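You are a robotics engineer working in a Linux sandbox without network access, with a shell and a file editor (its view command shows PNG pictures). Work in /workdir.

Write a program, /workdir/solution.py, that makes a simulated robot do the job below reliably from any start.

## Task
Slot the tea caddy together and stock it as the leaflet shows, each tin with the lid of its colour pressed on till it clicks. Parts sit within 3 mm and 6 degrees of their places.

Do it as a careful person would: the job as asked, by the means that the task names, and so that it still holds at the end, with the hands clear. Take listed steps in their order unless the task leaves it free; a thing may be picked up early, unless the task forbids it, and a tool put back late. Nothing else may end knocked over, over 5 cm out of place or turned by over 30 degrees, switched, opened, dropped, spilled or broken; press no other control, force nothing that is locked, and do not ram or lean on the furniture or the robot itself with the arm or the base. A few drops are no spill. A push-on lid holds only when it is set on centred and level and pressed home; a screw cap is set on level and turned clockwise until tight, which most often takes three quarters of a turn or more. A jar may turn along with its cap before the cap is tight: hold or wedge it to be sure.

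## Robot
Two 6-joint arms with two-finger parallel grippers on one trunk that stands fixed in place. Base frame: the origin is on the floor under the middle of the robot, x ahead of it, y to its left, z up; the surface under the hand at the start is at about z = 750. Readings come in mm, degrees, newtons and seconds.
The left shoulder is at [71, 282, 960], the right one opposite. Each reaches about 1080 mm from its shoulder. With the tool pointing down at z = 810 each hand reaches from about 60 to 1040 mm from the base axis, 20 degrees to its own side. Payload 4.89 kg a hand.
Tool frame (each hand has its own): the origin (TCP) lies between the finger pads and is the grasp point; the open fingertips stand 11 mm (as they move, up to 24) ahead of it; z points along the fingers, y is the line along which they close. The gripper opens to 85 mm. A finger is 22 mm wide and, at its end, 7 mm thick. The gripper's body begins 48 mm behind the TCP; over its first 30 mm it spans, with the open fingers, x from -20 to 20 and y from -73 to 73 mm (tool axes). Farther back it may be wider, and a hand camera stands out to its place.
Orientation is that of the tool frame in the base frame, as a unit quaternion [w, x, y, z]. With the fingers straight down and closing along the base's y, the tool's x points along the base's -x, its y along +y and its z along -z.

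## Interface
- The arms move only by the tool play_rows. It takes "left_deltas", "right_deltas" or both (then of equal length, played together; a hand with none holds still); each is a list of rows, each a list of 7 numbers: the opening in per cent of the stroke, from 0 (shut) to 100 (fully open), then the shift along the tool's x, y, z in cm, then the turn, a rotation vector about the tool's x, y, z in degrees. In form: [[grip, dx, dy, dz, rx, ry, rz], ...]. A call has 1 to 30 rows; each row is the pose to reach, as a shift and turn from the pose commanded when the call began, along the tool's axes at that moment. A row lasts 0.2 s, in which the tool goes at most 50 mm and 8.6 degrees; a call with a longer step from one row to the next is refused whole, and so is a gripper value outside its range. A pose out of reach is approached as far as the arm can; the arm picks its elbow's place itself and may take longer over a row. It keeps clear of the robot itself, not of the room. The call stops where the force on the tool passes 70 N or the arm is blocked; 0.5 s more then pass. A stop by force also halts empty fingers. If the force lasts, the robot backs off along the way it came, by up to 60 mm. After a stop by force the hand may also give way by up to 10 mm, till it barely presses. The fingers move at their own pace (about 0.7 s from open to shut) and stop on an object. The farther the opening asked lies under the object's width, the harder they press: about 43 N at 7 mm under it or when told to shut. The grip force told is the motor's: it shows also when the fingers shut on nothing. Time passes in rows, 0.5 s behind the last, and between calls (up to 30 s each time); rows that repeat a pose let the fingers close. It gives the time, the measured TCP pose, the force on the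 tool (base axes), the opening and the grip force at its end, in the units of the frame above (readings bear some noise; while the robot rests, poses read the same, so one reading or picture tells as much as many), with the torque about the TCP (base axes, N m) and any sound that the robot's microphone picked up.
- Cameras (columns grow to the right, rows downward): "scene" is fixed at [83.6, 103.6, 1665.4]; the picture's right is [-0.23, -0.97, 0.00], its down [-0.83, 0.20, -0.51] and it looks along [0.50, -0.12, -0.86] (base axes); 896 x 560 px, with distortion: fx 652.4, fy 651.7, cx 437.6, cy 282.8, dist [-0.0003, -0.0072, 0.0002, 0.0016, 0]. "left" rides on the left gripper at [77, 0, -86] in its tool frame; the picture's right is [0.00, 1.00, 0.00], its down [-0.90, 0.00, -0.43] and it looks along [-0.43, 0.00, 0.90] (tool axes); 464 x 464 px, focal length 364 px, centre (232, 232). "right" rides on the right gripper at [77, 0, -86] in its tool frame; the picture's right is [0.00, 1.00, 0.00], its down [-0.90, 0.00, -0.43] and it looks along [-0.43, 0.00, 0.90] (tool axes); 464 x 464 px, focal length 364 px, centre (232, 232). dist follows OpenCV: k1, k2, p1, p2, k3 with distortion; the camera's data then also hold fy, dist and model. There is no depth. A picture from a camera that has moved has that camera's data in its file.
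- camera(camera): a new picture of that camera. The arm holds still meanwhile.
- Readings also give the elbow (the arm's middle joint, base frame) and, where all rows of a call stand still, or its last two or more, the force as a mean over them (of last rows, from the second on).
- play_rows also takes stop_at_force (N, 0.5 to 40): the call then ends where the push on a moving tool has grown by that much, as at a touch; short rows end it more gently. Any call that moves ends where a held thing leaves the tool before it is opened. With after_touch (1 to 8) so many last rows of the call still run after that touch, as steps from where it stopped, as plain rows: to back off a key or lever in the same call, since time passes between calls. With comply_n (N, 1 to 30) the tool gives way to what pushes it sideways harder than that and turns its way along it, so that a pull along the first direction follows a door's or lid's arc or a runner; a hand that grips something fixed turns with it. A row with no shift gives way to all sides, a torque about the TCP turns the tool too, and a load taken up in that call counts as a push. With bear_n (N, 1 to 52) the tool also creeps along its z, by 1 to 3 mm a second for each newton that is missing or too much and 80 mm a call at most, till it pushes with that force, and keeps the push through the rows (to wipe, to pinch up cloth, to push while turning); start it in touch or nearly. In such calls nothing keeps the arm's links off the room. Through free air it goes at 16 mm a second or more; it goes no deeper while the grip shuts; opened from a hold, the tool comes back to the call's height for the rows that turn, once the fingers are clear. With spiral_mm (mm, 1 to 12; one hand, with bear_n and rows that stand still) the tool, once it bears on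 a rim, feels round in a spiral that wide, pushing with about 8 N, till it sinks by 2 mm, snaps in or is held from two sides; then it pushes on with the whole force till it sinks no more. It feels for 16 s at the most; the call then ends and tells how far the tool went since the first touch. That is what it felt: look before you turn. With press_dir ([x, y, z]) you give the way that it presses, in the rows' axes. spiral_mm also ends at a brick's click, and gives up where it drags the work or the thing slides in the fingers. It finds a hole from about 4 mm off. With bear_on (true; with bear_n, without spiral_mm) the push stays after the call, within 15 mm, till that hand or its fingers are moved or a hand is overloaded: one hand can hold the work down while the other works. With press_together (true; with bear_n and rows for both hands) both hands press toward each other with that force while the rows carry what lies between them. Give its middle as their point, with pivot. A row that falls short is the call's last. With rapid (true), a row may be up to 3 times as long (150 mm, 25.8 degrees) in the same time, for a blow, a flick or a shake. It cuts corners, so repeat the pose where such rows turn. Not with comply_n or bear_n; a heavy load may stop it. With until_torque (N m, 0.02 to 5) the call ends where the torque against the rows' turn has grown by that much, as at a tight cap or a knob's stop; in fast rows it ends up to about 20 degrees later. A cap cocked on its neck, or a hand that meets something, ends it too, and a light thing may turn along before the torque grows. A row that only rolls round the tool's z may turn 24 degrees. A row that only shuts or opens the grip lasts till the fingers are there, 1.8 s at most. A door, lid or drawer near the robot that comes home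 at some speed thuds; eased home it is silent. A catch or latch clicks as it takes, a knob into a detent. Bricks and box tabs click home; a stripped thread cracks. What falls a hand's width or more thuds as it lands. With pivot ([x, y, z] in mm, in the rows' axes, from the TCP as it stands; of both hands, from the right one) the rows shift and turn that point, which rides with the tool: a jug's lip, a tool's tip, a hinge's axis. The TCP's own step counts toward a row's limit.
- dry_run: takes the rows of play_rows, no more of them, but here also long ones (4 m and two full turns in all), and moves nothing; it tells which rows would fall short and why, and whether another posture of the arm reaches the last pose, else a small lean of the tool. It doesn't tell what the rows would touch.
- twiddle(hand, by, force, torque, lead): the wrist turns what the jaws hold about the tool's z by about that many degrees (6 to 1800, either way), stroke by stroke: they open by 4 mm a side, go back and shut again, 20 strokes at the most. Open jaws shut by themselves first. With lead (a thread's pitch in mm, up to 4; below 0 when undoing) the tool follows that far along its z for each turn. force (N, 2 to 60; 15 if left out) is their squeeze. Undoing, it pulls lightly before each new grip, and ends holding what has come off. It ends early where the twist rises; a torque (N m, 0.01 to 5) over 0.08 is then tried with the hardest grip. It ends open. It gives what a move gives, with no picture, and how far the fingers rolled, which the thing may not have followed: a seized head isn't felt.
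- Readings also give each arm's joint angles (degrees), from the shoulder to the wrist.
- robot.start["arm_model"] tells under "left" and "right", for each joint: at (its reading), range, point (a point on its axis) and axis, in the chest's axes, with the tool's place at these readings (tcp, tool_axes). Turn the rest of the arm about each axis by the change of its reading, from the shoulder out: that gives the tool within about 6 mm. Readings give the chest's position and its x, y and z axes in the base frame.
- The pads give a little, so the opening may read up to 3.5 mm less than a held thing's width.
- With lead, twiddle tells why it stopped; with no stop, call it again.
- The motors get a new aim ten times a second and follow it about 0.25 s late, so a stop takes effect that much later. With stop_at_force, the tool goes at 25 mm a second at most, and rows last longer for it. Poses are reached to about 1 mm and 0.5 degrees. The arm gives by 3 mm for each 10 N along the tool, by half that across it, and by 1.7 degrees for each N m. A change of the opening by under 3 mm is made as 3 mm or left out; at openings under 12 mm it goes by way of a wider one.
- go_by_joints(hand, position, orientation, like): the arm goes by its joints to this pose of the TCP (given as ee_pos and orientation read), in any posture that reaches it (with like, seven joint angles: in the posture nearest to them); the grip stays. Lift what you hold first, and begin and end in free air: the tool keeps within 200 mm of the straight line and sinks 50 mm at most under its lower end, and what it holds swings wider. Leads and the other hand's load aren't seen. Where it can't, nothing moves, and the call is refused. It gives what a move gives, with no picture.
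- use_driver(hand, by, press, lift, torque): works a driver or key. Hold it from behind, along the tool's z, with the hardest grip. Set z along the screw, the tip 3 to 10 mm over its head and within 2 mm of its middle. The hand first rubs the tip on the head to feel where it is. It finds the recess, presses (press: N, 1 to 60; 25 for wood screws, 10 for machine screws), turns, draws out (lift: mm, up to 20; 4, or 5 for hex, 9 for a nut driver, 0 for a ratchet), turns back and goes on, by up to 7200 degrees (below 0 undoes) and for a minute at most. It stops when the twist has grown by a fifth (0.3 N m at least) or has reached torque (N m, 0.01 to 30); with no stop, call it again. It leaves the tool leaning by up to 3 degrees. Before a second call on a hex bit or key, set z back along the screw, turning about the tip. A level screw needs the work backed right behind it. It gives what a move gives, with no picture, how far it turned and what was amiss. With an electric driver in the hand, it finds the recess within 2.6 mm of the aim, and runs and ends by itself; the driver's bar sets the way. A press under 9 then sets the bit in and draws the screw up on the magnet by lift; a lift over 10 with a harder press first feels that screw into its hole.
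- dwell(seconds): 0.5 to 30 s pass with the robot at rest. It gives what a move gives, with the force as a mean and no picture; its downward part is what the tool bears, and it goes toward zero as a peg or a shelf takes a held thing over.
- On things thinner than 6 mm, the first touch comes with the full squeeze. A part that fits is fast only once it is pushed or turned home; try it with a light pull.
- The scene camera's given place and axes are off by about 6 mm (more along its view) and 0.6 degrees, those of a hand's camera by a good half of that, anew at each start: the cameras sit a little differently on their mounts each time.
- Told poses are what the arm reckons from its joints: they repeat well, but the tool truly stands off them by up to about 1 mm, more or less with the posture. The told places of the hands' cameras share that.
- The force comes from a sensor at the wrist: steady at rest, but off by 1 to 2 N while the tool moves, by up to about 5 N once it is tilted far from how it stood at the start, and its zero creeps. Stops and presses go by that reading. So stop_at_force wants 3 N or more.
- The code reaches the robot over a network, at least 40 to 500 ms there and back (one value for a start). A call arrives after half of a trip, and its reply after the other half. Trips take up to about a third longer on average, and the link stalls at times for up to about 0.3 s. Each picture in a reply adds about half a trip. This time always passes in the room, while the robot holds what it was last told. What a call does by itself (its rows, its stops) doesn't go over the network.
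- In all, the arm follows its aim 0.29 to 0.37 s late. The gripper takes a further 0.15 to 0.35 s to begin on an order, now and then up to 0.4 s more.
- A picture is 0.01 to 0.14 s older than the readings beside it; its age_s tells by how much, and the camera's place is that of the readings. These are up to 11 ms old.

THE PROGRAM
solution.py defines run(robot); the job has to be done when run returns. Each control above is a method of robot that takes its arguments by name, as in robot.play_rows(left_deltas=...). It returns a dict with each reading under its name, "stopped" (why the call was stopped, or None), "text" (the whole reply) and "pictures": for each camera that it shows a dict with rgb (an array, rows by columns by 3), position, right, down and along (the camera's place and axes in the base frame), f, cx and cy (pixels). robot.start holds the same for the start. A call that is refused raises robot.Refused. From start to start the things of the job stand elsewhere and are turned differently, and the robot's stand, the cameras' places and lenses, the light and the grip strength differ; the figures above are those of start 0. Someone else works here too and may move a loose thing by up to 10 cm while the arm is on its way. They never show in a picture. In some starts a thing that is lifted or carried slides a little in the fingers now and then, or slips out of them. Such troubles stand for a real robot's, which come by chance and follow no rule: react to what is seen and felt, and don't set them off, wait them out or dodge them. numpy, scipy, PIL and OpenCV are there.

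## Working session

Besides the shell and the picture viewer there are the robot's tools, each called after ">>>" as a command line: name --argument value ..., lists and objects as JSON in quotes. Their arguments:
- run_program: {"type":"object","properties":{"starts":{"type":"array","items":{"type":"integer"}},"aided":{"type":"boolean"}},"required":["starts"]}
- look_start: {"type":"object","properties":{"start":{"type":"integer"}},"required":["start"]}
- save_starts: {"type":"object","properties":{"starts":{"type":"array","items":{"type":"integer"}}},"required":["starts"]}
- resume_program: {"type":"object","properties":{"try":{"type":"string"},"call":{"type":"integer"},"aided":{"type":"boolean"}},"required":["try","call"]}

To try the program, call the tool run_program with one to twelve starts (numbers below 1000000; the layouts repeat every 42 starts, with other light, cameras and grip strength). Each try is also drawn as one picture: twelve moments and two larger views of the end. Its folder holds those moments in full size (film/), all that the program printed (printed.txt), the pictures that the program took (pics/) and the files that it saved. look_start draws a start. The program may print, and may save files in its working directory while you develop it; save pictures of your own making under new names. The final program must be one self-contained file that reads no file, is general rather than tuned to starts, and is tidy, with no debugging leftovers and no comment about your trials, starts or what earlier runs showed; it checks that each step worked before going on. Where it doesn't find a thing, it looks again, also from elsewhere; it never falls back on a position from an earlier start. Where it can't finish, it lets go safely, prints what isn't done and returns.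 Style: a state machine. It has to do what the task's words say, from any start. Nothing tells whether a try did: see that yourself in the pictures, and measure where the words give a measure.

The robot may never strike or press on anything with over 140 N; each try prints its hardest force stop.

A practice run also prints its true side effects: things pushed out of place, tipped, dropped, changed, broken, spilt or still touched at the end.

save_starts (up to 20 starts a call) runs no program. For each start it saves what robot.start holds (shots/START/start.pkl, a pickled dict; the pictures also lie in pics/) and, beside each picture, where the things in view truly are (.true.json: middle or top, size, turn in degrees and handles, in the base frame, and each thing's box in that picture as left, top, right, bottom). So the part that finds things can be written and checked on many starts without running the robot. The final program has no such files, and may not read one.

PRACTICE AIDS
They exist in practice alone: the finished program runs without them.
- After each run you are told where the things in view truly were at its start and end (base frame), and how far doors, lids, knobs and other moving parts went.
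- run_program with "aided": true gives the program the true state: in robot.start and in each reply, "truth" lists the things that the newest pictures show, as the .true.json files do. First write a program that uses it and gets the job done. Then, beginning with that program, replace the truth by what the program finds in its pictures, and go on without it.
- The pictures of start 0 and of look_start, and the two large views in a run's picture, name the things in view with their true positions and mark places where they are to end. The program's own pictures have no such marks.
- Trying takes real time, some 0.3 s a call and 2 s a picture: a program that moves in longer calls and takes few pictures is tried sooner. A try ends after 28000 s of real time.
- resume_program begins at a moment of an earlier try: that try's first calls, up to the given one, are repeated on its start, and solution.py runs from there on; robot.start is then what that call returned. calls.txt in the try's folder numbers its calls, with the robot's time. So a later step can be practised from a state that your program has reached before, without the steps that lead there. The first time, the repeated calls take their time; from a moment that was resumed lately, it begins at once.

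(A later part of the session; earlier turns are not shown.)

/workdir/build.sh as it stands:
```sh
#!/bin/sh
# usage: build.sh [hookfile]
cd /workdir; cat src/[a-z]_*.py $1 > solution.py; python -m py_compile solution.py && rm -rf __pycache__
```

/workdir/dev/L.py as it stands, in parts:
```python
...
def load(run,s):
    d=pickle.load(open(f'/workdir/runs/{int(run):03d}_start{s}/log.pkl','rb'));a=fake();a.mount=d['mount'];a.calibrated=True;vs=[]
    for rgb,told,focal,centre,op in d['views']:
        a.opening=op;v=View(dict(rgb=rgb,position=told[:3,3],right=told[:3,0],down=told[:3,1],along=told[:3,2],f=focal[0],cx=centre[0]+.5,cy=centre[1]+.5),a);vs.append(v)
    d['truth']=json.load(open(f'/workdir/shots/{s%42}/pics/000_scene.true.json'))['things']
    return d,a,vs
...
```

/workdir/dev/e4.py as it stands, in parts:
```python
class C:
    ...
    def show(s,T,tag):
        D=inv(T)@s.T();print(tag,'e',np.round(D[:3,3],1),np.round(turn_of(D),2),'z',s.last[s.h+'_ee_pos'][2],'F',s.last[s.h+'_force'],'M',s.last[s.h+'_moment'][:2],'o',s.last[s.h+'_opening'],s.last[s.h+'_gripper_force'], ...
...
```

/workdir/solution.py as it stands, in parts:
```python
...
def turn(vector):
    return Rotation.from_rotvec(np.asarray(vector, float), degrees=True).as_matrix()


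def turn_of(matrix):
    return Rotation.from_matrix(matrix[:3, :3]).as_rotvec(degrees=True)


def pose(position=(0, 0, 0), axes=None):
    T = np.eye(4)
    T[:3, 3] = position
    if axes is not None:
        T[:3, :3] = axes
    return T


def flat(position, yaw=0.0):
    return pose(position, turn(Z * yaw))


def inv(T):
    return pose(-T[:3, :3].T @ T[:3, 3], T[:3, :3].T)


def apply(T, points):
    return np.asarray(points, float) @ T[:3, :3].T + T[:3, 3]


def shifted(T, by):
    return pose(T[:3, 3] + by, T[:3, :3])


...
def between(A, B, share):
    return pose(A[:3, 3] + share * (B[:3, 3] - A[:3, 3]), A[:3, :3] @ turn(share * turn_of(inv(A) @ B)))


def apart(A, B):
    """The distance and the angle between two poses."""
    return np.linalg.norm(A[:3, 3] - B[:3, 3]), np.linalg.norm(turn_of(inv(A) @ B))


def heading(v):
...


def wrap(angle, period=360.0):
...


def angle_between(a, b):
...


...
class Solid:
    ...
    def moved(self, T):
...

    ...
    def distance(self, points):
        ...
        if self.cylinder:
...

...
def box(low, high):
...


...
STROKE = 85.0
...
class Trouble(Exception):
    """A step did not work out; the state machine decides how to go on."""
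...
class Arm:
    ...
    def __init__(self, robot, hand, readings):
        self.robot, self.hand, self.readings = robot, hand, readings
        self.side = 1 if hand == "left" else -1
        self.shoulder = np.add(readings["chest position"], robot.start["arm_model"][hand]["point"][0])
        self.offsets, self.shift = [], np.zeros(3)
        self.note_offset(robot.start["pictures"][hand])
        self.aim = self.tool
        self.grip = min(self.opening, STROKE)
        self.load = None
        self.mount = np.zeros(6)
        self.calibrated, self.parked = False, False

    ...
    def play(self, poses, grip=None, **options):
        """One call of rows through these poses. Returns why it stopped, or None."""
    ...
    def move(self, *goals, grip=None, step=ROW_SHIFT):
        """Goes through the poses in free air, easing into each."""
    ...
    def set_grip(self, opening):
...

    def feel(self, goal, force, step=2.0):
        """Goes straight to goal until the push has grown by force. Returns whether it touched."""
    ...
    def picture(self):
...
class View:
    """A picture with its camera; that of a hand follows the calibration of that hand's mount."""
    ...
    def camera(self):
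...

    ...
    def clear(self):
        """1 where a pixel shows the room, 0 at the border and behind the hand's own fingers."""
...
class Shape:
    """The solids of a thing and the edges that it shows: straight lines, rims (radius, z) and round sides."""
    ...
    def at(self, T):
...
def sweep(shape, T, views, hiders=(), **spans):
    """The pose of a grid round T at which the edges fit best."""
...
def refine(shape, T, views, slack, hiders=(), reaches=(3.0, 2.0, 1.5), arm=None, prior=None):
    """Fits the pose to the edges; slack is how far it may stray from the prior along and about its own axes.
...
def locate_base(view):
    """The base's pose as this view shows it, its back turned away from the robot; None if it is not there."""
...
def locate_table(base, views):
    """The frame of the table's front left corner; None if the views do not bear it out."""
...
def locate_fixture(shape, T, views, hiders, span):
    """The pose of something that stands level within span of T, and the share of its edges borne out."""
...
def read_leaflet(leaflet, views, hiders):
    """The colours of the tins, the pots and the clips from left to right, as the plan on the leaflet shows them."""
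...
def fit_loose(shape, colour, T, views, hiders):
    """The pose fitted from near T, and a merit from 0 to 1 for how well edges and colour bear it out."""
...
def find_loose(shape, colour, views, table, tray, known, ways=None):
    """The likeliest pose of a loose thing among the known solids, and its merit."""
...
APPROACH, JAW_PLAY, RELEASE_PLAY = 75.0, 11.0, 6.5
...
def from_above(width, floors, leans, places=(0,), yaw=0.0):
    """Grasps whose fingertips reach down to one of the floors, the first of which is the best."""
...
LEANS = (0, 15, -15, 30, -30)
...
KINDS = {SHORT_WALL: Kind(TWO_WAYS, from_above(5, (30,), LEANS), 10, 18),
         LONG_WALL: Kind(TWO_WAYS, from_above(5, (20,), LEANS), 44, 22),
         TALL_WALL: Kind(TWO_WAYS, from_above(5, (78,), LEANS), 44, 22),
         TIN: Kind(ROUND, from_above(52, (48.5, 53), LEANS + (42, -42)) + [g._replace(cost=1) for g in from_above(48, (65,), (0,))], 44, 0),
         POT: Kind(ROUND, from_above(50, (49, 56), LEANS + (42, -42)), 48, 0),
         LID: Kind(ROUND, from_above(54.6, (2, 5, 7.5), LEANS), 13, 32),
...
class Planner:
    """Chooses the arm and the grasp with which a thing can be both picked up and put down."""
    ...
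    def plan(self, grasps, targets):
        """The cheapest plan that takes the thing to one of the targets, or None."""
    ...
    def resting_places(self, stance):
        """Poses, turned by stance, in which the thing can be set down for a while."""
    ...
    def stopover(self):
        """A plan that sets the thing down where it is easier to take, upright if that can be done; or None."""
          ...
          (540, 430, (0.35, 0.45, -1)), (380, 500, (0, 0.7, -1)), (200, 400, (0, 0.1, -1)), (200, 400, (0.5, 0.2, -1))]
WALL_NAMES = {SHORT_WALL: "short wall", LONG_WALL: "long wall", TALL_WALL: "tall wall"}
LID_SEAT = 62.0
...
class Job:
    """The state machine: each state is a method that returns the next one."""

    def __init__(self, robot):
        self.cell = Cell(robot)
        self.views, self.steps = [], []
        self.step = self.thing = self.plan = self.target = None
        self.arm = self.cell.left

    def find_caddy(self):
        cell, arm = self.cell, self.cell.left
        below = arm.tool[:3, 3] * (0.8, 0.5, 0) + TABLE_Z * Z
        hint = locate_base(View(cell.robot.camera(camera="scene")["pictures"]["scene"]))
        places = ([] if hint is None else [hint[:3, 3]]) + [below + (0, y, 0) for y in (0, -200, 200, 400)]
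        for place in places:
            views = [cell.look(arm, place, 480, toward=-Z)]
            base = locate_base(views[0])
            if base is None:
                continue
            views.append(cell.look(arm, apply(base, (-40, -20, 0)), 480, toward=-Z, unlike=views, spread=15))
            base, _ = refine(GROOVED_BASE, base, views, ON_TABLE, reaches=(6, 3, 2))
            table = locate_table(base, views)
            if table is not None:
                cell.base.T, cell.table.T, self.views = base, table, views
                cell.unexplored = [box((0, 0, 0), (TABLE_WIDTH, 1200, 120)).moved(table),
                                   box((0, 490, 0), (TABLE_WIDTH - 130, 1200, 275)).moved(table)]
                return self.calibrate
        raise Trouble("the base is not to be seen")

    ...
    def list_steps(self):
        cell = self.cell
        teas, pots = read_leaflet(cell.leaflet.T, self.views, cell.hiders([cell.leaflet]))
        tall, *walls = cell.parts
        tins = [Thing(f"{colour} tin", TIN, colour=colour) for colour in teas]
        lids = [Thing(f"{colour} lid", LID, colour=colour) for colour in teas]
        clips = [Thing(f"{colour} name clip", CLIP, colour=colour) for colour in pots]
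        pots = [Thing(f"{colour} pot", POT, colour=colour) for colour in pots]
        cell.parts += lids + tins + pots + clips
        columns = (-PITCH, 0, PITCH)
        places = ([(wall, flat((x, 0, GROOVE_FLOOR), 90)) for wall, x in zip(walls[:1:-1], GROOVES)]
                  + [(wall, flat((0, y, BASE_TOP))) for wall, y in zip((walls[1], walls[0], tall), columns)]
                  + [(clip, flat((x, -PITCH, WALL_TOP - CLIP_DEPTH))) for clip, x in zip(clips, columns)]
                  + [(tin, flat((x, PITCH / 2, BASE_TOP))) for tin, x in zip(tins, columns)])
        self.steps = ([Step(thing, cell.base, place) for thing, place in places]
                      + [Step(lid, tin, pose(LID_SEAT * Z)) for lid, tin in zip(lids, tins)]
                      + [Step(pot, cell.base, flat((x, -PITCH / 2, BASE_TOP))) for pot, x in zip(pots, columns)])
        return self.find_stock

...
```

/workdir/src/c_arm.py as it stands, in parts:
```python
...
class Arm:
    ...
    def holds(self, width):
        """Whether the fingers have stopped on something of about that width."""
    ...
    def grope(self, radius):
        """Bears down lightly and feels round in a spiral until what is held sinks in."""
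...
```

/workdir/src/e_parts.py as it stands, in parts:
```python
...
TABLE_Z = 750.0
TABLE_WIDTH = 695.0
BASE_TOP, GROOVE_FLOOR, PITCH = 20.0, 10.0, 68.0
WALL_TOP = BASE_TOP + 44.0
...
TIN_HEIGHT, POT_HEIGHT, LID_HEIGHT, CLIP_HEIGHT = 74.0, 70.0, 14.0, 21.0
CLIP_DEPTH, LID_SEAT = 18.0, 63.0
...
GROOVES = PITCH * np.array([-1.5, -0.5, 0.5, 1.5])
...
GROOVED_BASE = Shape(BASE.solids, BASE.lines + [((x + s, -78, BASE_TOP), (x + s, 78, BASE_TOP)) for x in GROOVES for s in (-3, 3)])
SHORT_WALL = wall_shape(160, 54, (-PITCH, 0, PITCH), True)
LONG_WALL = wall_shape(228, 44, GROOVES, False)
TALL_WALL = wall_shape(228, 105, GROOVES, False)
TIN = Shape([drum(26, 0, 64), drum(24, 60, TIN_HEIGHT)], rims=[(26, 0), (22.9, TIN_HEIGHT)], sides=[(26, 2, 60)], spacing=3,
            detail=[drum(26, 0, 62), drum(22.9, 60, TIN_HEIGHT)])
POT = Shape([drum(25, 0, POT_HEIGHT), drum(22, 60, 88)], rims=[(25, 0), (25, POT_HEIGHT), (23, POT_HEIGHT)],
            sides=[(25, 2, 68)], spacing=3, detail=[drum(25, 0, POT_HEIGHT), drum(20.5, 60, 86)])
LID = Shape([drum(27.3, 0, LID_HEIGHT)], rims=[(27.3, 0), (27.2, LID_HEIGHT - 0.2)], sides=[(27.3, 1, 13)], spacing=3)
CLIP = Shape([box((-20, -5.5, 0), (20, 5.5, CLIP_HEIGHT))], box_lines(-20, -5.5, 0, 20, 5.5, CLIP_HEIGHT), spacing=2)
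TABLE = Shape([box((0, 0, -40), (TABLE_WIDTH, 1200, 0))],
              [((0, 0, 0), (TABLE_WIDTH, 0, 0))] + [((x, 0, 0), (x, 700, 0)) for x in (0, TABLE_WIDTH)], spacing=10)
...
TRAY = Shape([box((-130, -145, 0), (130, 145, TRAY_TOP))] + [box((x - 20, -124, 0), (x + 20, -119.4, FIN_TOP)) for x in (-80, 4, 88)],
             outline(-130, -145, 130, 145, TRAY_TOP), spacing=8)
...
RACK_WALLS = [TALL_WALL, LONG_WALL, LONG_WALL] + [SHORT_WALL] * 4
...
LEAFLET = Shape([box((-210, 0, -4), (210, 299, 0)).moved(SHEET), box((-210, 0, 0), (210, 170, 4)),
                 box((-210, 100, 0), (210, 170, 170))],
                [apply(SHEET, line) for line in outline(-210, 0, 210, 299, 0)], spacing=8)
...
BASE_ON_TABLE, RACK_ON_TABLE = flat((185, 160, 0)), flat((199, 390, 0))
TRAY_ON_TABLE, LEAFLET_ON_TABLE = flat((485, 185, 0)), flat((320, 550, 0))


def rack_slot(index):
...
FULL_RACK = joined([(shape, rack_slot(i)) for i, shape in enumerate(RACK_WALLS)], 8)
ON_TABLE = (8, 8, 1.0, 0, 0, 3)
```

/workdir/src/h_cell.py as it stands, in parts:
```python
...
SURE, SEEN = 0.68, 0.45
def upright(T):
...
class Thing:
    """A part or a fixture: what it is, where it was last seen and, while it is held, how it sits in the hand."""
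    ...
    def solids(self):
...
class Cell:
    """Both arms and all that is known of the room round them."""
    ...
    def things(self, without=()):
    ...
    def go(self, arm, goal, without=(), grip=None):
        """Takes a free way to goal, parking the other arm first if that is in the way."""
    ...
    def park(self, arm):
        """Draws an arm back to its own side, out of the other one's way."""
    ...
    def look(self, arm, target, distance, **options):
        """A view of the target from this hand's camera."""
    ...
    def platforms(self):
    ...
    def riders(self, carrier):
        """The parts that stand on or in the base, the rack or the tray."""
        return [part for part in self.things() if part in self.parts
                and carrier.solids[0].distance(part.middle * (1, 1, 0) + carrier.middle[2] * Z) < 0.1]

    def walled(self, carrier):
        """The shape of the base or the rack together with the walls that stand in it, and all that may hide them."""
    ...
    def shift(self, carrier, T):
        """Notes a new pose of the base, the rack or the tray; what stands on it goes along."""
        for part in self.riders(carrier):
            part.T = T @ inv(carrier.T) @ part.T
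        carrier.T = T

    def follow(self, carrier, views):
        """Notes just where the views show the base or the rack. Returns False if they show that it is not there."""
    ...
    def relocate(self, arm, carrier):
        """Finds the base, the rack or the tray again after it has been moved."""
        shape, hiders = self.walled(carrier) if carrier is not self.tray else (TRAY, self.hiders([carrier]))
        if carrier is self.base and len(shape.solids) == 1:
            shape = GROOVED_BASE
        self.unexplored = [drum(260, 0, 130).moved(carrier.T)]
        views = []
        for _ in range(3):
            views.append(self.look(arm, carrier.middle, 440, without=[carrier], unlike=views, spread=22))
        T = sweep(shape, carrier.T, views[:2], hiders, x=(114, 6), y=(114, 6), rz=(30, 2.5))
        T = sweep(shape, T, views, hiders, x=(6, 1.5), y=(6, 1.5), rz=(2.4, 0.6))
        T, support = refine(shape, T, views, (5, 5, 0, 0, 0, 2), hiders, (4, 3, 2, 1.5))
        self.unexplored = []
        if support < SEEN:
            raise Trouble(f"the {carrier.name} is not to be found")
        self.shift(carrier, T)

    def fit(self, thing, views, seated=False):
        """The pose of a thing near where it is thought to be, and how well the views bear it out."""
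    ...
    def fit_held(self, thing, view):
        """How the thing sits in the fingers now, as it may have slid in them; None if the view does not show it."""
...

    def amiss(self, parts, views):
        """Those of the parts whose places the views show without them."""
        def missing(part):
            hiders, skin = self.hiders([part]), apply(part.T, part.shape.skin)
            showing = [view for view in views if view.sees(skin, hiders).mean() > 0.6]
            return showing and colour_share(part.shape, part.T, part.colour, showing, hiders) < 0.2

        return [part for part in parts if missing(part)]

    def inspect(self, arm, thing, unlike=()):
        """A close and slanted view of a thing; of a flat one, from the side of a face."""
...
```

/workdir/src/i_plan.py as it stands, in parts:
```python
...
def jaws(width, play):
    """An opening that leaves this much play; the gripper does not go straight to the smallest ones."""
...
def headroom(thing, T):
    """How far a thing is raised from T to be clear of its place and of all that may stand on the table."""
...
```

```bash
cd /workdir; python - <<'E'
def sub(f,a,b):
    s=open(f).read(); assert s.count(a)>=1,(f,a); open(f,'w').write(s.replace(a,b,1))
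f='src/h_cell.py'
sub(f,'''        """Finds the base, the rack or the tray again after it has been moved."""
        shape, hiders = self.walled(carrier) if carrier is not self.tray else (TRAY, self.hiders([carrier]))
''','''        """Finds the base or the rack again after it has been moved."""
        shape, hiders = self.walled(carrier)
''')
sub(f,"in the base, the rack or the tray.","in the base or the rack.")
sub(f,"of the base, the rack or the tray; what","of the base or the rack; what")
sub(f,'''    def amiss(self''','''    def find(self, thing, views):
        """The likeliest pose of a part whose place is not known, and its merit."""
        if thing.shape not in RACK_WALLS:
            return find_loose(thing.shape, thing.colour, views, self.table.T, self.platforms(), self.tray.solids[1:],
                              self.hiders([self.tray, self.base]))
        slots = [self.rack.T @ rack_slot(i) for i in range(len(RACK_WALLS))]
        slots += [self.base.T @ place for shape, place in WALL_PLACES if shape is thing.shape]
        walls = [part.T[:3, 3] for part in self.things() if part.shape in RACK_WALLS]
        found = [(None, 0.0)]
        for slot in slots:
            if all(np.linalg.norm(slot[:3, 3] - wall) > 12 for wall in walls):
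                T = sweep(thing.shape, slot, views, self.hiders(), x=(40, 2), rx=(8, 2))
                found.append(fit_loose(thing.shape, thing.colour, T, views, self.hiders()))
        return max(found, key=lambda pair: pair[1])

    def amiss(self''')
sub('src/e_parts.py','''TIN = Shape(''','''WALL_PLACES = ([(SHORT_WALL, flat((x, 0, GROOVE_FLOOR), 90)) for x in GROOVES]
               + [(shape, flat((0, y, BASE_TOP))) for shape, y in zip((LONG_WALL, LONG_WALL, TALL_WALL), (-PITCH, 0, PITCH))])
TIN = Shape(''')
E
cat > src/z_job.py <<'E'

# ---------------------------------------------------------------- the job

# Where on the table the hand's camera looks, and along which line of sight: at first, and if something is still missing.
SURVEY = [(400, 70, (0.1, 0, -1)), (610, 80, (0.4, 0, -1)), (570, 300, (0.4, 0.1, -1)), (440, 260, (0, 0, -1)),
          (540, 430, (0.35, 0.45, -1)), (380, 500, (0, 0.7, -1)), (200, 400, (0, 0.1, -1)), (200, 400, (0.5, 0.2, -1))]
SECOND_SURVEY = [(100, 300, (0, 0, -1)), (200, 100, (0, 0, -1)), (360, 60, (0, 0.5, -1)), (520, 50, (0, 0.4, -1)),
                 (650, 50, (0.2, 0.3, -1)), (650, 200, (0.2, -0.4, -1)), (650, 380, (0.2, 0, -1)), (500, 200, (-0.3, 0, -1)),
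                 (600, 540, (0.2, 0.2, -1)), (400, 420, (0, 0, -1)), (400, 560, (-0.2, 0.8, -1))]
WALL_NAMES = {SHORT_WALL: "short wall", LONG_WALL: "long wall", TALL_WALL: "tall wall"}
MOST_SETBACKS, MOST_TRIES = 25, 12
PLACE_TOLERANCE, TURN_TOLERANCE = 2.3, 4.5


class Step:
    """One part of the leaflet: a thing and its place on the base; of a lid, also the tin that it closes."""

    def __init__(self, thing, base, place, tin=None):
        self.thing, self.base, self.place, self.tin = thing, base, place, tin
        self.done, self.clicked = False, False
        self.tries = self.presses = 0

    @property
    def goal(self):
        return self.base.T @ self.place

    @property
    def unpressed(self):
        return self.tin is not None and not self.clicked

    @property
    def aim(self):
        """Where the thing is brought: to its goal, but a loose lid to just where its tin stands."""
        return shifted(self.goal, (self.tin.T - self.goal)[:3, 3] * (1, 1, 0)) if self.unpressed else self.goal

    def error(self):
        """How far the thing's middle is beside and above its goal, and by what angle it is turned."""
        shape, offset = self.thing.shape, inv(self.goal) @ self.thing.T
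        x, y, z = apply(offset, shape.solids[0].T[:3, 3]) - shape.solids[0].T[:3, 3]
        yaw = 0.0 if shape.solids[0].cylinder else wrap(heading(offset[:3, 0]), 180)
        return np.hypot(x, y), z, np.hypot(angle_between(offset[:3, 2], Z), yaw)

    def sits(self):
        beside, above, angle = self.error()
        return beside < PLACE_TOLERANCE and abs(above) < PLACE_TOLERANCE and angle < TURN_TOLERANCE

    def wants_pressing(self):
        beside, above, angle = self.error()
        proud = self.unpressed or above > PLACE_TOLERANCE or angle > TURN_TOLERANCE
        return KINDS[self.thing.shape].push > 0 and proud and beside < 3 and above < 9 and angle < 12


class Job:
    """The state machine: each state is a method that returns the next one."""

    def __init__(self, robot):
        self.cell = Cell(robot)
        self.arm = self.cell.left
        self.views, self.rounds, self.steps = [], [], []
        self.step = self.thing = self.plan = self.target = self.origin = None
        self.final, self.misses, self.setbacks, self.trouble = False, 0, 0, None

    def advance(self, state):
        try:
            return state()
        except (Trouble, self.cell.robot.Refused) as trouble:
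            self.trouble = trouble
            self.setbacks += 1
            return self.recover if self.setbacks <= MOST_SETBACKS else self.finish

    # Getting to know the table

    def find_caddy(self):
        cell, arm = self.cell, self.cell.left
        below = arm.shoulder * (1, 0.4, 0) + (400, 0, TABLE_Z)
        hint = locate_base(View(cell.robot.camera(camera="scene")["pictures"]["scene"]))
        places = ([] if hint is None else [hint[:3, 3]]) + [below + (0, y, 0) for y in (0, -200, 200, 400)]
        for place in places:
            views = [cell.look(arm, place, 480, toward=-Z)]
            base = locate_base(views[0])
            if base is None:
                continue
            views.append(cell.look(arm, apply(base, (-40, -20, 0)), 480, toward=-Z, unlike=views, spread=15))
            base, _ = refine(GROOVED_BASE, base, views, ON_TABLE, reaches=(6, 3, 2))
            table = locate_table(base, views)
            if table is not None:
                cell.base.T, cell.table.T, self.views = base, table, views
                cell.unexplored = [STOCK_AREA.moved(table), LEAFLET_AREA.moved(table)]
                return self.calibrate
        raise Trouble("the base is not to be seen")

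    def calibrate(self):
        self.views += self.cell.calibrate(self.cell.left)
        self.rounds = [SURVEY, SECOND_SURVEY]
        return self.survey

    def survey(self):
        cell, table = self.cell, self.cell.table.T
        if not self.rounds:
            raise Trouble(self.trouble)
        for u, v, toward in self.rounds.pop(0):
            try:
                self.views.append(cell.look(cell.left, apply(table, (u, v, 20)), 370, toward=table[:3, :3] @ toward))
            except NoWay:
                continue
        return self.find_stock if self.steps else self.map_fixtures

    def map_fixtures(self):
        cell, views = self.cell, self.views
        known = cell.base.solids
        table, _ = refine(TABLE, cell.table.T, views, (5, 5, 0.5, 0, 0, 1), known, (4, 2))
        found = []
        for shape, start, span in ((FULL_RACK, RACK_ON_TABLE, 60), (TRAY, TRAY_ON_TABLE, 40), (LEAFLET, LEAFLET_ON_TABLE, 70)):
            T, support = locate_fixture(shape, table @ start, views, known, span)
            if support < 0.3:
                self.trouble = "the rack, the tray or the leaflet is not to be seen"
                return self.survey
            known += shape.at(T)
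            found.append(T)
        height = (found[0][2, 3] + cell.base.T[2, 3]) / 2
        for thing, T in zip((cell.table, cell.rack, cell.tray, cell.leaflet), [table] + found):
            thing.T = flat((*T[:2, 3], height), heading(T[:3, 0]))
        cell.parts = [Thing(WALL_NAMES[shape], shape, cell.rack.T @ rack_slot(i), "wood") for i, shape in enumerate(RACK_WALLS)]
        return self.list_steps

    def list_steps(self):
        cell = self.cell
        teas, sundries = read_leaflet(cell.leaflet.T, self.views, cell.hiders([cell.leaflet]))
        if teas is None or sundries is None:
            self.trouble = "the leaflet cannot be read"
            return self.survey
        walls = cell.parts[::-1]
        tins = [Thing(f"{colour} tin", TIN, colour=colour) for colour in teas]
        lids = [Thing(f"{colour} lid", LID, colour=colour) for colour in teas]
        pots = [Thing(f"{colour} pot", POT, colour=colour) for colour in sundries]
        clips = [Thing(f"{colour} name clip", CLIP, colour=colour) for colour in sundries]
        cell.parts += lids + tins + pots + clips

        def row(things, y, z, under=(None,) * 3):
            return [Step(thing, cell.base, flat((x, y, z)), tin) for thing, x, tin in zip(things, (-PITCH, 0, PITCH), under)]

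        self.steps = ([Step(wall, cell.base, place) for wall, (_, place) in zip(walls, WALL_PLACES)]
                      + row(clips, -PITCH, WALL_TOP - CLIP_DEPTH) + row(tins, PITCH / 2, BASE_TOP)
                      + row(lids, PITCH / 2, BASE_TOP + LID_SEAT, tins) + row(pots, -PITCH / 2, BASE_TOP))
        return self.find_stock

    def find_stock(self):
        """Looks in the views for all parts whose place is not known, and takes a closer look at doubtful ones."""
        cell = self.cell
        for thing in [part for part in cell.parts if part.T is None]:
            for _ in range(3):
                thing.T, merit = cell.find(thing, self.views)
                if merit > SURE or merit < 0.25:
                    break
                self.views.append(cell.inspect(cell.left, thing, self.views[-1:]))
                thing.T = None
            else:
                thing.T, merit = cell.find(thing, self.views)
            if merit < SEEN:
                thing.T = None
        if self.rounds and any(part.T is None for part in cell.parts):
            return self.survey
        cell.unexplored = []
        return self.next_step

    def lose(self, thing):
        """Starts a search for a part that is not where it was thought to be: round that place, then all over the table."""
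        cell = self.cell
        self.trouble, self.setbacks = f"the {thing.name} is not to be found", self.setbacks + (1 if thing.T is not None else 8)
        self.views, self.rounds = [], [SURVEY, SECOND_SURVEY]
        if thing.T is not None:
            u, v, _ = apply(inv(cell.table.T), thing.middle)
            self.rounds.insert(0, [(u, v, (0, 0, -1)), (u - 40, v + 50, (0.4, -0.2, -1)), (u + 40, v - 50, (0.2, 0.4, -1))])
        thing.T, cell.unexplored = None, [STOCK_AREA.moved(cell.table.T)]
        return self.survey if self.setbacks <= MOST_SETBACKS else self.finish

    def bear_out(self, thing):
        """Looks closely at a part, twice if need be, and notes its pose. Returns whether it is there."""
        cell, self.views = self.cell, []
        for _ in range(2):
            self.views.append(cell.inspect(cell.left, thing, self.views))
            for carrier in (cell.base, cell.rack):
                if thing in cell.riders(carrier) and not cell.follow(carrier, self.views):
                    cell.relocate(cell.left, carrier)
                    raise Trouble(f"the {carrier.name} has been moved")
            T, merit = cell.fit(thing, self.views)
            if merit > SURE or merit < 0.25:
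                break
        if merit > SEEN:
            thing.T = T
        return merit > SEEN

    # Carrying out a step

    def next_step(self):
        self.step = next((step for step in self.steps if not step.done), None)
        if self.step is None:
            return self.review
        if self.step.tries >= MOST_TRIES:
            return self.finish
        self.thing = self.step.thing
        return self.sight if self.thing.T is not None else self.lose(self.thing)

    def sight(self):
        """Makes sure of the thing and of its neighbours."""
        cell, thing = self.cell, self.thing
        if not self.bear_out(thing):
            return self.lose(thing)
        if thing.shape is CLIP:
            self.orient_clip(thing)
        views, placed = self.views, [step.thing for step in self.steps if step.done]
        near = [part for part in cell.things([thing] + placed)
                if part in cell.parts and np.linalg.norm(part.middle - thing.middle) < 180]
        for part in cell.amiss(near, views):
            if not self.bear_out(part):
                return self.lose(part)
        self.views = views
        return self.choose

    def orient_clip(self, clip):
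        """Makes the clip's pose tell which of its narrow faces is the open one."""
        cell = self.cell
        if not upright(clip.T) and clip.T[2, 2] > -0.8:
            self.views.append(cell.inspect(cell.left, clip, self.views))
            clip.T, _ = cell.fit(clip, self.views)
        mouth, bridge = (slot_contrast(clip.T, height, self.views, cell.hiders([clip])) for height in (0, CLIP_HEIGHT))
        if (SLOT_CONTRAST if bridge is None else bridge) > (SLOT_CONTRAST if mouth is None else mouth):
            clip.T = clip.T @ pose(CLIP_HEIGHT * Z, turn(X * 180))

    def choose(self):
        """Plans the next move: to the goal, else to a handier place, else clearing away a neighbour."""
        cell, thing, step = self.cell, self.thing, self.step
        planner, wanted = Planner(cell, thing), thing is step.thing
        step.tries += 1
        self.plan = planner.plan(KINDS[thing.shape].grasps, [step.aim]) if wanted else None
        self.final = self.plan is not None
        self.plan = self.plan or planner.stopover(step.aim if wanted else None)
        if self.plan:
            self.arm, thing.T = self.plan.arm, thing.T @ self.plan.turn
            self.head_for(self.plan.target)
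            if not self.arm.calibrated:
                cell.calibrate(self.arm)
            return self.pick
        placed = [step.thing for step in self.steps if step.done]
        others = [part for part in cell.things([thing] + placed) if part in cell.parts]
        others.sort(key=lambda part: part.solids[0].distance(thing.middle))
        for count in range(1, 4):
            for chosen in itertools.combinations(others[:5], count):
                if Planner(cell, thing, chosen).stopover():
                    self.thing = next((other for other in chosen if Planner(cell, other).stopover()), chosen[0])
                    return self.sight
        raise Trouble(f"the {thing.name} cannot be got at")

    def head_for(self, target):
        self.target = inv(self.step.aim) @ target if self.final else target

    @property
    def destination(self):
        return self.step.aim @ self.target if self.final else self.target

    def pick(self):
        cell, arm, thing, grasp = self.cell, self.arm, self.thing, self.plan.grasp
        cell.go(arm, thing.T @ grasp.tool @ pose(-APPROACH * Z), grip=self.plan.opening)
        view = arm.picture()
        T, merit = cell.fit(thing, [view])
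        if merit < SEEN or np.linalg.norm(apply(T, thing.shape.solids[0].T[:3, 3]) - thing.middle) > 4.5:
            raise Trouble(f"the {thing.name} is no longer where it was")
        thing.T, _ = cell.fit(thing, [earlier for earlier in self.views if earlier.arm is arm] + [view])
        tool = thing.T @ grasp.tool
        if arm.feel(tool @ pose(-50 * Z), tool, force=8, step=4.5) and apart(arm.tool, tool)[0] > 3.5:
            raise Trouble(f"a finger met something beside the {thing.name}")
        arm.set_grip(0)
        if not arm.holds(grasp.width):
            arm.set_grip(min(max(self.plan.opening, arm.opening + RELEASE_PLAY), STROKE))
            raise Trouble(f"the fingers missed the {thing.name}")
        thing.in_hand, thing.width, arm.load = inv(arm.aim) @ thing.T, grasp.width, thing
        self.origin, self.misses = thing.T, 0
        arm.move(shifted(arm.aim, headroom(thing, thing.T) * Z), step=20)
        return self.carry

    def carry(self):
        """Brings the thing over its destination and looks at both from there."""
        cell, arm, thing, step = self.cell, self.arm, self.thing, self.step
        cell.go(arm, shifted(self.destination, headroom(thing, self.destination) * Z) @ inv(thing.in_hand))
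        view, before = arm.picture(), thing.in_hand
        in_hand = cell.fit_held(thing, view)
        thing.in_hand = before if in_hand is None else in_hand
        if self.final and not cell.follow(cell.base, [view]):
            cell.relocate(arm, cell.base)
            self.misses += 1
            return self.replan
        if self.final and step.unpressed:
            T, merit = cell.fit(step.tin, [view], seated=True)
            if merit > SURE:
                step.tin.T = between(step.tin.T, T, 0.6)
        gap, angle = apart(before, thing.in_hand)
        return self.replan if gap > 5 or angle > 4 else self.insert

    def replan(self):
        """Checks that the destination can still be reached with the thing as it is held now."""
        arm, thing = self.arm, self.thing
        cost, target = Planner(self.cell, thing).place(arm, thing.in_hand, thing.width, [self.destination], arm.aim)
        if self.final and (cost == np.inf or self.misses > 2):
            return self.put_back
        if cost < np.inf:
            self.head_for(target)
        return self.carry

    def put_back(self):
        """Gives up the destination for now and chooses a place where the thing can be let go."""
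        arm, thing = self.arm, self.thing
        planner = Planner(self.cell, thing)
        cost, target = planner.place(arm, thing.in_hand, thing.width, [self.origin], arm.aim)
        if cost == np.inf or apart(self.origin, self.destination)[0] < 1:
            places = [T for T in planner.resting_places() if apart(T, self.destination)[0] > 20]
            cost, target = planner.place(arm, thing.in_hand, thing.width, places or [self.origin], arm.aim)
        self.final, self.target, self.misses = False, target if cost < np.inf else self.origin, 0
        return self.carry

    def insert(self):
        """Lowers the thing until it touches, works it in if it has caught on an edge, and pushes it home."""
        arm, thing, kind = self.arm, self.thing, KINDS[self.thing.shape]
        seat = self.destination @ inv(thing.in_hand)
        fitted = thing.shape in RACK_WALLS or self.final and kind.push > 0
        arm.heard.clear()

        def lower():
            if not (arm.aim[2, 3] > seat[2, 3] + 6 and arm.feel(shifted(arm.aim, (seat[2, 3] + 5 - arm.aim[2, 3]) * Z), force=7, step=4.5)):
                arm.feel(shifted(arm.aim, (seat[2, 3] - 9 - arm.aim[2, 3]) * Z), force=6, step=1.5)
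            return arm.tool[2, 3] - seat[2, 3]

        arm.move(shifted(seat, (kind.entry + 25) * Z), step=20)
        short = lower()
        for _ in range(2 * fitted):
            if short > 6:
                arm.grope(3.5)
                short = lower()
        if short > 14 or short > 6 and fitted and thing.shape not in RACK_WALLS:
            self.misses += 1
            arm.move(shifted(arm.aim, max(headroom(thing, self.destination) - short, 20) * Z), step=20)
            return self.carry if self.misses < 2 else self.put_back
        if self.final and kind.push:
            arm.feel(shifted(arm.aim, -(min(max(short, 0), 3) + 0.4 * kind.push) * Z), force=kind.push, step=1.5)
        return self.release

    def release(self):
        arm, thing = self.arm, self.thing
        if self.final and self.step.tin is not None:
            self.step.clicked |= any(word in sound for sound in arm.heard for word in CLICKS)
        thing.T = shifted(self.destination, ((arm.tool @ thing.in_hand) - self.destination)[:3, 3] * (1, 1, 0))
        thing.in_hand, arm.load = None, None
        arm.set_grip(jaws(thing.width, RELEASE_PLAY))
        arm.move(shifted(arm.aim, headroom(thing, thing.T) * Z), step=20)
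        return self.check

    def check(self):
        """Looks at what has been set down; a step is done only when its part is seen to sit in its place."""
        cell, thing, step = self.cell, self.thing, self.step
        if not self.final:
            return self.next_step if thing is step.thing or self.bear_out(thing) else self.lose(thing)
        views = []
        for _ in range(2):
            views.append(cell.inspect(self.arm, thing, views))
            if not cell.follow(cell.base, views):
                cell.relocate(self.arm, cell.base)
                raise Trouble("the base has been moved")
            seen = self.measure(step, views)
            if seen and step.sits():
                break
        if not seen:
            return self.lose(thing)
        if step.wants_pressing() and step.presses < 3:
            return self.press
        step.done = step.sits() and not step.unpressed
        self.trouble = self.trouble if step.done else f"the {thing.name} does not sit in its place"
        return self.next_step

    def measure(self, step, views):
        """Notes the pose of a part in the caddy. Returns whether the views show it."""
        cell, thing = self.cell, step.thing
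        T, merit = cell.fit(thing, views, seated=thing.shape in (TIN, POT))
        if merit < SEEN and thing.shape in (TIN, POT):
            T, merit = cell.fit(thing, views)
        if merit > SEEN:
            thing.T = T
            if step.clicked:
                step.tin.T = shifted(step.tin.T, (T - step.tin.T)[:3, 3] * (1, 1, 0))
        return merit > SEEN

    def press(self):
        """Presses a part home with the shut fingertips."""
        cell, arm, thing, step = self.cell, self.arm, self.thing, self.step
        step.presses += 1
        planner, top = Planner(cell, thing), 2 * thing.shape.solids[0].half[2]
        level = pose(thing.T[:3, 3], step.goal[:3, :3])
        for grasp in from_above(0, (top,), LEANS):
            cost, T = planner.place(arm, inv(grasp.tool), 0, [level], arm.aim)
            if cost < np.inf:
                tool = T @ grasp.tool
                cell.go(arm, shifted(tool, 40 * Z), grip=0)
                arm.heard.clear()
                arm.move(shifted(tool, 10 * Z), step=20)
                arm.feel(shifted(tool, -25 * Z), force=30 + 3 * step.presses, step=1.5)
                step.clicked |= step.tin is not None and any(word in sound for sound in arm.heard for word in CLICKS)
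                arm.move(shifted(tool, 50 * Z), step=20)
                break
        return self.check

    # Setbacks and the end

    def recover(self):
        """After a setback: sees what the hand still holds, backs off, and takes the step up again."""
        cell, arm, thing = self.cell, self.arm, self.arm.load
        arm.play([arm.aim] * 3)
        if thing is not None and arm.opening > 2:
            thing.width = arm.opening
            arm.feel(shifted(arm.aim, max(TABLE_Z + 110 - (arm.aim @ thing.in_hand)[2, 3], 5) * Z), force=25, step=4.5)
            self.misses += 1
            return self.replan if self.misses < 3 else self.put_back
        if thing is not None:
            thing.T, thing.in_hand, arm.load = arm.tool @ thing.in_hand, None, None
        if arm.aim[2, 3] < TABLE_Z + 140:
            arm.feel(arm.aim @ pose(-50 * Z), force=25, step=4.5)
        if thing is not None:
            return self.lose(thing)
        return self.next_step if self.steps else self.find_caddy

    def review(self):
        """Looks the stocked caddy over once more; a part that seems amiss is checked again."""
        cell, views = self.cell, []
        for x, y, toward in ((0, -45, (0, 0.45, -1)), (0, 20, (0.2, 0, -1))):
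            views.append(cell.look(cell.left, apply(cell.base.T, (x, y, 70)), 270, toward=cell.base.T[:3, :3] @ toward,
                                   without=cell.parts))
        if not cell.follow(cell.base, views):
            cell.relocate(cell.left, cell.base)
            raise Trouble("the base has been moved")
        for step in self.steps:
            if step.thing.shape in (CLIP, LID, POT) and step.tries < MOST_TRIES:
                before = step.thing.T
                if not (self.measure(step, views) and step.sits()):
                    step.thing.T, step.done, step.tries = before, False, step.tries + 4
                    self.step, self.thing, self.arm, self.final = step, step.thing, cell.left, True
                    return self.check
        return self.finish

    def finish(self):
        """Lets go of what is still held, takes the hands clear and says what is not done."""
        cell = self.cell
        for arm in cell.arms:
            try:
                if arm.load is not None:
                    arm.load.T, arm.load.in_hand, arm.load = None, None, None
                    arm.feel(shifted(arm.aim, (TABLE_Z - arm.aim[2, 3]) * Z), force=6, step=4.5)
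                    arm.set_grip(arm.opening + 2 * JAW_PLAY)
                    arm.move(shifted(arm.aim, 120 * Z), step=20)
                if cell.table.T is not None and not arm.parked:
                    cell.park(arm)
            except (Trouble, cell.robot.Refused) as trouble:
                print(f"The {arm.hand} hand could not be taken clear: {trouble}.")
        undone = [step.thing.name for step in self.steps if not step.done]
        if undone or not self.steps:
            print(f"Not done: {', '.join(undone) or 'the whole job'} ({self.trouble}).")
        else:
            print("The caddy is put together and stocked.")


def run(robot):
    job = Job(robot)
    state = job.find_caddy
    while state:
        state = job.advance(state)
E
python - <<'E'
def sub(f,a,b):
    s=open(f).read(); assert s.count(a)>=1,(f,a); open(f,'w').write(s.replace(a,b,1))
sub('/workdir/src/e_parts.py',"TRAY_ON_TABLE, LEAFLET_ON_TABLE = flat((485, 185, 0)), flat((320, 550, 0))\n","""TRAY_ON_TABLE, LEAFLET_ON_TABLE = flat((485, 185, 0)), flat((320, 550, 0))
STOCK_AREA, LEAFLET_AREA = box((0, 0, 0), (TABLE_WIDTH, 1200, 120)), box((0, 490, 0), (TABLE_WIDTH - 130, 1200, 275))
""")
sub('/workdir/src/z_job.py',"PLACE_TOLERANCE, TURN_TOLERANCE = 2.3, 4.5\n","PLACE_TOLERANCE, TURN_TOLERANCE = 2.3, 4.5\nSLOT_CONTRAST = 0.12\nCLICKS = (\"snap\", \"click\")\n")
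E
cat > dev/hook.py <<'E'

# ======== development only
import pickle, time, traceback, os, io
SHAPES = {k: v for k, v in globals().items() if isinstance(v, Shape)}
CLASSES = {c.__name__: c for c in (Job, Step, Cell, Thing, Arm, View, Solid, Grasp, Plan, Trouble, NoWay)}
View.__getstate__ = lambda self: {**{k: v for k, v in self.__dict__.items() if k not in ('clear', 'smooth', 'hsv', 'standout')}, 'maps': {}}
class Saver(pickle.Pickler):
    def persistent_id(self, o):
        if isinstance(o, Shape): return next(k for k, v in SHAPES.items() if v is o)
        if isinstance(o, type) and CLASSES.get(o.__name__) is o: return o.__name__
        if o is ROBOT: return 'robot'
class Loader(pickle.Unpickler):
    def persistent_load(self, k): return ROBOT if k == 'robot' else SHAPES.get(k) or CLASSES[k]
LOG = []
def log(*a): LOG.append(' '.join(str(x) for x in a))
def r1(v): return np.round(np.asarray(v, float), 1).tolist()
class Counter:
    def __init__(self, robot): self.robot, self.start, self.Refused, self.n, self.pics = robot, robot.start, robot.Refused, 0, 0
    def __getattr__(self, name):
        def call(**kw):
            self.n += 1; self.pics += name == 'camera'
            r = getattr(self.robot, name)(**kw)
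            if r.get('stopped') and "row's line" not in r['stopped'] or 'spiral_mm' in kw: log('   STOP', self.n, r['stopped'], [l[:150] for l in r['text'].split('\n') if 'spiral' in l or 'felt' in l])
            for h in re.findall(r"heard: (.*)", r.get('text', '')): log('   heard', self.n, h)
            return r
        return call
def spy(cls, name, show):
    f = getattr(cls, name)
    def g(*a, **k):
        pre = show(*a, **k); r = f(*a, **k); m = pre(r)
        if m: log('  ', name, *m)
        return r
    setattr(cls, name, g)
def _fit(c, t, vs, seated=False):
    return lambda r: (t.name, len(vs), 'S' * seated, round(r[1], 2), r1(apart(r[0], t.T)))
def _follow(c, t, vs):
    T = t.T
    return lambda r: (not r or apart(T, t.T)[0] > .8) and (t.name, r, r1(apart(T, t.T)))
def _held(c, t, v):
    def f(r):
        if r is None: return ('NONE',)
        p = pose(12 * Z); D = inv(p) @ r @ inv(t.in_hand) @ p
        return r1([D[0, 3], D[2, 3], turn_of(D)[1]]),
    return f
spy(Cell, 'fit', _fit); spy(Cell, 'follow', _follow); spy(Cell, 'fit_held', _held)
spy(Cell, 'find', lambda c, t, vs: lambda r: (t.name, len(vs), round(r[1], 2), r[0] is not None and (r1(apply(inv(c.table.T), r[0][:3, 3])), round(angle_between(r[0][:3, 2], Z)))))
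spy(Cell, 'amiss', lambda c, ps, vs: lambda r: [p.name for p in r])
spy(Cell, 'relocate', lambda c, a, t: (lambda T: lambda r: (t.name, r1(apart(T, t.T))))(t.T))
spy(Cell, 'calibrate', lambda c, a: lambda r: (a.hand, r1(a.mount), r1(a.shift)))
spy(Arm, 'feel', lambda a, *g, force, step: lambda r: (r or force > 8) and (force, r, r1(a.tool[2, 3] - (JOB.destination @ inv(a.load.in_hand) if a.load else g[-1])[2, 3]), r1(a.force)))
_sc = slot_contrast
def slot_contrast(*a):
    r = _sc(*a); log('   slot', a[1], r and round(r, 3)); return r
RESUME = None
STOP_AT = None
SAVE_AT = ('sight', 'choose', 'carry', 'check', 'recover', 'find_stock', 'review', 'finish')
def run(robot):
    global ROBOT, JOB
    ROBOT = Counter(robot); odd = []
    if RESUME:
        job, name, ROBOT.n = Loader(open(RESUME, 'rb')).load(); state = getattr(job, name)
    else:
        job = Job(ROBOT); state = job.find_caddy
    JOB = job
    try:
        while state:
            name = state.__name__
            job.cell.readings.pop('pictures', None)
            if name in SAVE_AT or name == STOP_AT:
                if not isinstance(job.trouble, (str, type(None))): job.trouble = str(job.trouble)
                Saver(open(f'state_{ROBOT.n:03d}_{name}.pkl', 'wb')).dump((job, name, ROBOT.n))
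            if name == STOP_AT: break
            if name in ('sight', 'survey', 'recover', 'press', 'replan', 'put_back', 'review', 'finish', 'find_caddy'):
                log(name, job.thing and job.thing.name, f'call {ROBOT.n} pic {ROBOT.pics} t {job.cell.readings["clock"]:.0f}', job.trouble if name in ('recover', 'survey') else '')
                if name not in ('sight', 'review', 'finish') and ROBOT.n > 16: odd.append(f'{name}@{ROBOT.n}')
            state = job.advance(state)
            if name == 'choose' and job.plan: log('   plan', job.plan.arm.hand, 'final' if job.final else 'STOPOVER', round(job.plan.cost, 1), 'lean', round(angle_between((job.thing.T @ job.plan.grasp.tool)[:3, 2], -Z)), 'open', job.plan.opening)
            if name == 'check' and job.final and job.thing.T is not None: log('   error', r1(job.step.error()), job.step.done)
            open('log.txt', 'w').write('\n'.join(LOG) + '\n')
    except Exception:
        print(traceback.format_exc()[-900:])
    print(ROBOT.n, 'calls', *odd[:14])
E
sed 's/^STOP_AT = None/STOP_AT = "sight"/' dev/hook.py > /tmp/hook.py; ./build.sh /tmp/hook.py; python -m pyflakes solution.py 2>&1 | head
```

```text
python3.13: No module named pyflakes
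```

>>> run_program --starts '[4,5,7,8,10,11,12,14,15,20]'

```text
start 4: the program ran to its end; ended at 241 s after 84 calls; force stops 0; side effects: none; picture: runs/014_start4/film.png
truly, at the start (base frame, mm): caddy base middle [474.0, 92.0, 760.0], turned -45.0 degrees; short wall middle [643.0, 262.0, 785.0], turned 45.0 degrees; short wall middle [668.0, 238.0, 785.0], turned 45.0 degrees; short wall middle [692.0, 214.0, 785.0], turned 45.0 degrees; short wall middle [716.0, 189.0, 785.0], turned 45.0 degrees; long wall middle [619.0, 286.0, 780.0], turned 45.0 degrees; long wall middle [595.0, 310.0, 780.0], turned 45.0 degrees; tall wall middle [571.0, 334.0, 810.0], turned 45.0 degrees; green tea tin middle [725.0, -67.0, 793.0], turned -45.0 degrees; red tea tin middle [817.0, -9.0, 793.0], turned -33.0 degrees; yellow tea tin middle [660.0, 4.0, 793.0], turned 84.0 degrees; white pot middle [983.0, 40.0, 794.0], turned -34.0 degrees; white name clip middle [623.0, -238.0, 755.0], turned -169.0 degrees; brown pot middle [850.0, 147.0, 794.0], turned 139.0 degrees; brown name clip middle [590.0, 153.0, 760.0], turned -169.0 degrees; blue pot middle [725.0, 53.0, 800.0], turned -45.0 degrees
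truly, at the end (base frame, mm): caddy base middle [474.0, 92.0, 760.0], turned -45.0 degrees; short wall middle [643.0, 262.0, 785.0], turned 45.0 degrees; short wall middle [668.0, 238.0, 785.0], turned 45.0 degrees; short wall middle [692.0, 214.0, 785.0], turned 45.0 degrees; short wall middle [716.0, 189.0, 785.0], turned 45.0 degrees; long wall middle [619.0, 286.0, 780.0], turned 45.0 degrees; long wall middle [595.0, 310.0, 780.0], turned 45.0 degrees; tall wall middle [571.0, 334.0, 810.0], turned 45.0 degrees; green tea tin middle [725.0, -67.0, 793.0], turned -45.0 degrees; red tea tin middle [817.0, -9.0, 793.0], turned -33.0 degrees; yellow tea tin middle [660.0, 4.0, 793.0], turned 84.0 degrees; white pot middle [983.0, 40.0, 794.0], turned -34.0 degrees; brown pot middle [850.0, 147.0, 794.0], turned 139.0 degrees; brown name clip middle [590.0, 153.0, 760.0], turned -169.0 degrees; blue pot middle [725.0, 53.0, 800.0], turned -45.0 degrees; blue name clip middle [648.0, -88.0, 766.0], turned 119.0 degrees
84 calls survey@18 survey@48

start 5: the simulator could not run this start; take another

start 7: the simulator could not run this start; take another

start 8: the simulator could not run this start; take another

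start 10: the simulator could not run this start; take another

start 11: the simulator could not run this start; take another

start 12: the simulator could not run this start; take another

start 14: the simulator could not run this start; take another

start 15: the program ran to its end; ended at 212 s after 74 calls; force stops 0; side effects: none; picture: runs/014_start15/film.png
truly, at the start (base frame, mm): caddy base middle [442.0, -40.0, 760.0], turned -51.0 degrees; short wall middle [643.0, 120.0, 785.0], turned 45.0 degrees; short wall middle [668.0, 96.0, 785.0], turned 45.0 degrees; short wall middle [692.0, 72.0, 785.0], turned 45.0 degrees; short wall middle [716.0, 48.0, 785.0], turned 45.0 degrees; long wall middle [619.0, 144.0, 780.0], turned 45.0 degrees; long wall middle [595.0, 168.0, 780.0], turned 45.0 degrees; tall wall middle [571.0, 192.0, 810.0], turned 45.0 degrees; green tea tin middle [725.0, -209.0, 793.0], turned -45.0 degrees; red tea tin middle [796.0, -293.0, 793.0], turned 73.0 degrees; yellow tea tin middle [663.0, -166.0, 793.0], turned -78.0 degrees; white pot middle [914.0, -26.0, 794.0], turned 45.0 degrees; white name clip middle [895.0, -274.0, 760.0], turned -103.0 degrees; brown pot middle [646.0, -276.0, 800.0], turned 9.0 degrees; brown name clip middle [835.0, -193.0, 766.0], turned -66.0 degrees; blue pot middle [742.0, -32.0, 798.0], turned 152.0 degrees
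truly, at the end (base frame, mm): caddy base middle [442.0, -40.0, 760.0], turned -51.0 degrees; short wall middle [643.0, 120.0, 785.0], turned 45.0 degrees; short wall middle [668.0, 96.0, 785.0], turned 45.0 degrees; long wall middle [619.0, 144.0, 780.0], turned 45.0 degrees; long wall middle [595.0, 168.0, 780.0], turned 45.0 degrees; tall wall middle [571.0, 192.0, 810.0], turned 45.0 degrees; green tea tin middle [725.0, -209.0, 793.0], turned -45.0 degrees; red tea tin middle [796.0, -293.0, 793.0], turned 73.0 degrees; yellow tea tin middle [663.0, -166.0, 793.0], turned -78.0 degrees; white name clip middle [895.0, -274.0, 760.0], turned -103.0 degrees; brown pot middle [646.0, -276.0, 800.0], turned 9.0 degrees; blue name clip middle [616.0, -334.0, 766.0], turned -22.0 degrees; green tin lid middle [725.0, -329.0, 763.0], turned -45.0 degrees; red tin lid middle [762.0, -404.0, 757.0], turned 158.0 degrees; yellow tin lid middle [953.0, -139.0, 757.0], turned -170.0 degrees; goods board middle [707.0, -226.0, 763.0], turned -45.0 degrees
74 calls survey@18 survey@41

start 20: the program ran to its end; ended at 234 s after 77 calls; force stops 0; side effects: none; picture: runs/014_start20/film.png
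truly, at the start (base frame, mm): caddy base middle [346.0, 359.0, 760.0], turned -3.0 degrees; short wall middle [370.0, 590.0, 785.0], turned 90.0 degrees; short wall middle [404.0, 590.0, 785.0], turned 90.0 degrees; short wall middle [438.0, 590.0, 785.0], turned 90.0 degrees; short wall middle [472.0, 590.0, 785.0], turned 90.0 degrees; long wall middle [336.0, 590.0, 780.0], turned 90.0 degrees; long wall middle [302.0, 590.0, 780.0], turned 90.0 degrees; tall wall middle [268.0, 590.0, 810.0], turned 90.0 degrees; green tea tin middle [660.0, 415.0, 793.0], turned 0.0 degrees; red tea tin middle [786.0, 353.0, 793.0], turned -65.0 degrees; yellow tea tin middle [582.0, 322.0, 793.0], turned -135.0 degrees; white pot middle [629.0, 635.0, 794.0], turned -174.0 degrees; white name clip middle [827.0, 230.0, 760.0], turned 155.0 degrees; brown pot middle [666.0, 556.0, 797.0], turned 94.0 degrees; brown name clip middle [489.0, 229.0, 760.0], turned 43.0 degrees; blue pot middle [583.0, 524.0, 800.0], turned -123.0 degrees
truly, at the end (base frame, mm): caddy base middle [346.0, 359.0, 760.0], turned -3.0 degrees; short wall middle [370.0, 590.0, 785.0], turned 90.0 degrees; short wall middle [404.0, 590.0, 785.0], turned 90.0 degrees; short wall middle [438.0, 590.0, 785.0], turned 90.0 degrees; short wall middle [472.0, 590.0, 785.0], turned 90.0 degrees; long wall middle [336.0, 590.0, 780.0], turned 90.0 degrees; long wall middle [302.0, 590.0, 780.0], turned 90.0 degrees; tall wall middle [268.0, 590.0, 810.0], turned 90.0 degrees; green tea tin middle [660.0, 415.0, 793.0], turned 0.0 degrees; red tea tin middle [786.0, 353.0, 793.0], turned -65.0 degrees; yellow tea tin middle [582.0, 322.0, 793.0], turned -135.0 degrees; white pot middle [629.0, 635.0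, 794.0], turned -174.0 degrees; white name clip middle [827.0, 230.0, 760.0], turned 155.0 degrees; brown pot middle [666.0, 556.0, 797.0], turned 94.0 degrees; brown name clip middle [489.0, 229.0, 760.0], turned 43.0 degrees; blue pot middle [583.0, 524.0, 800.0], turned -123.0 degrees
77 calls survey@18 survey@45
```

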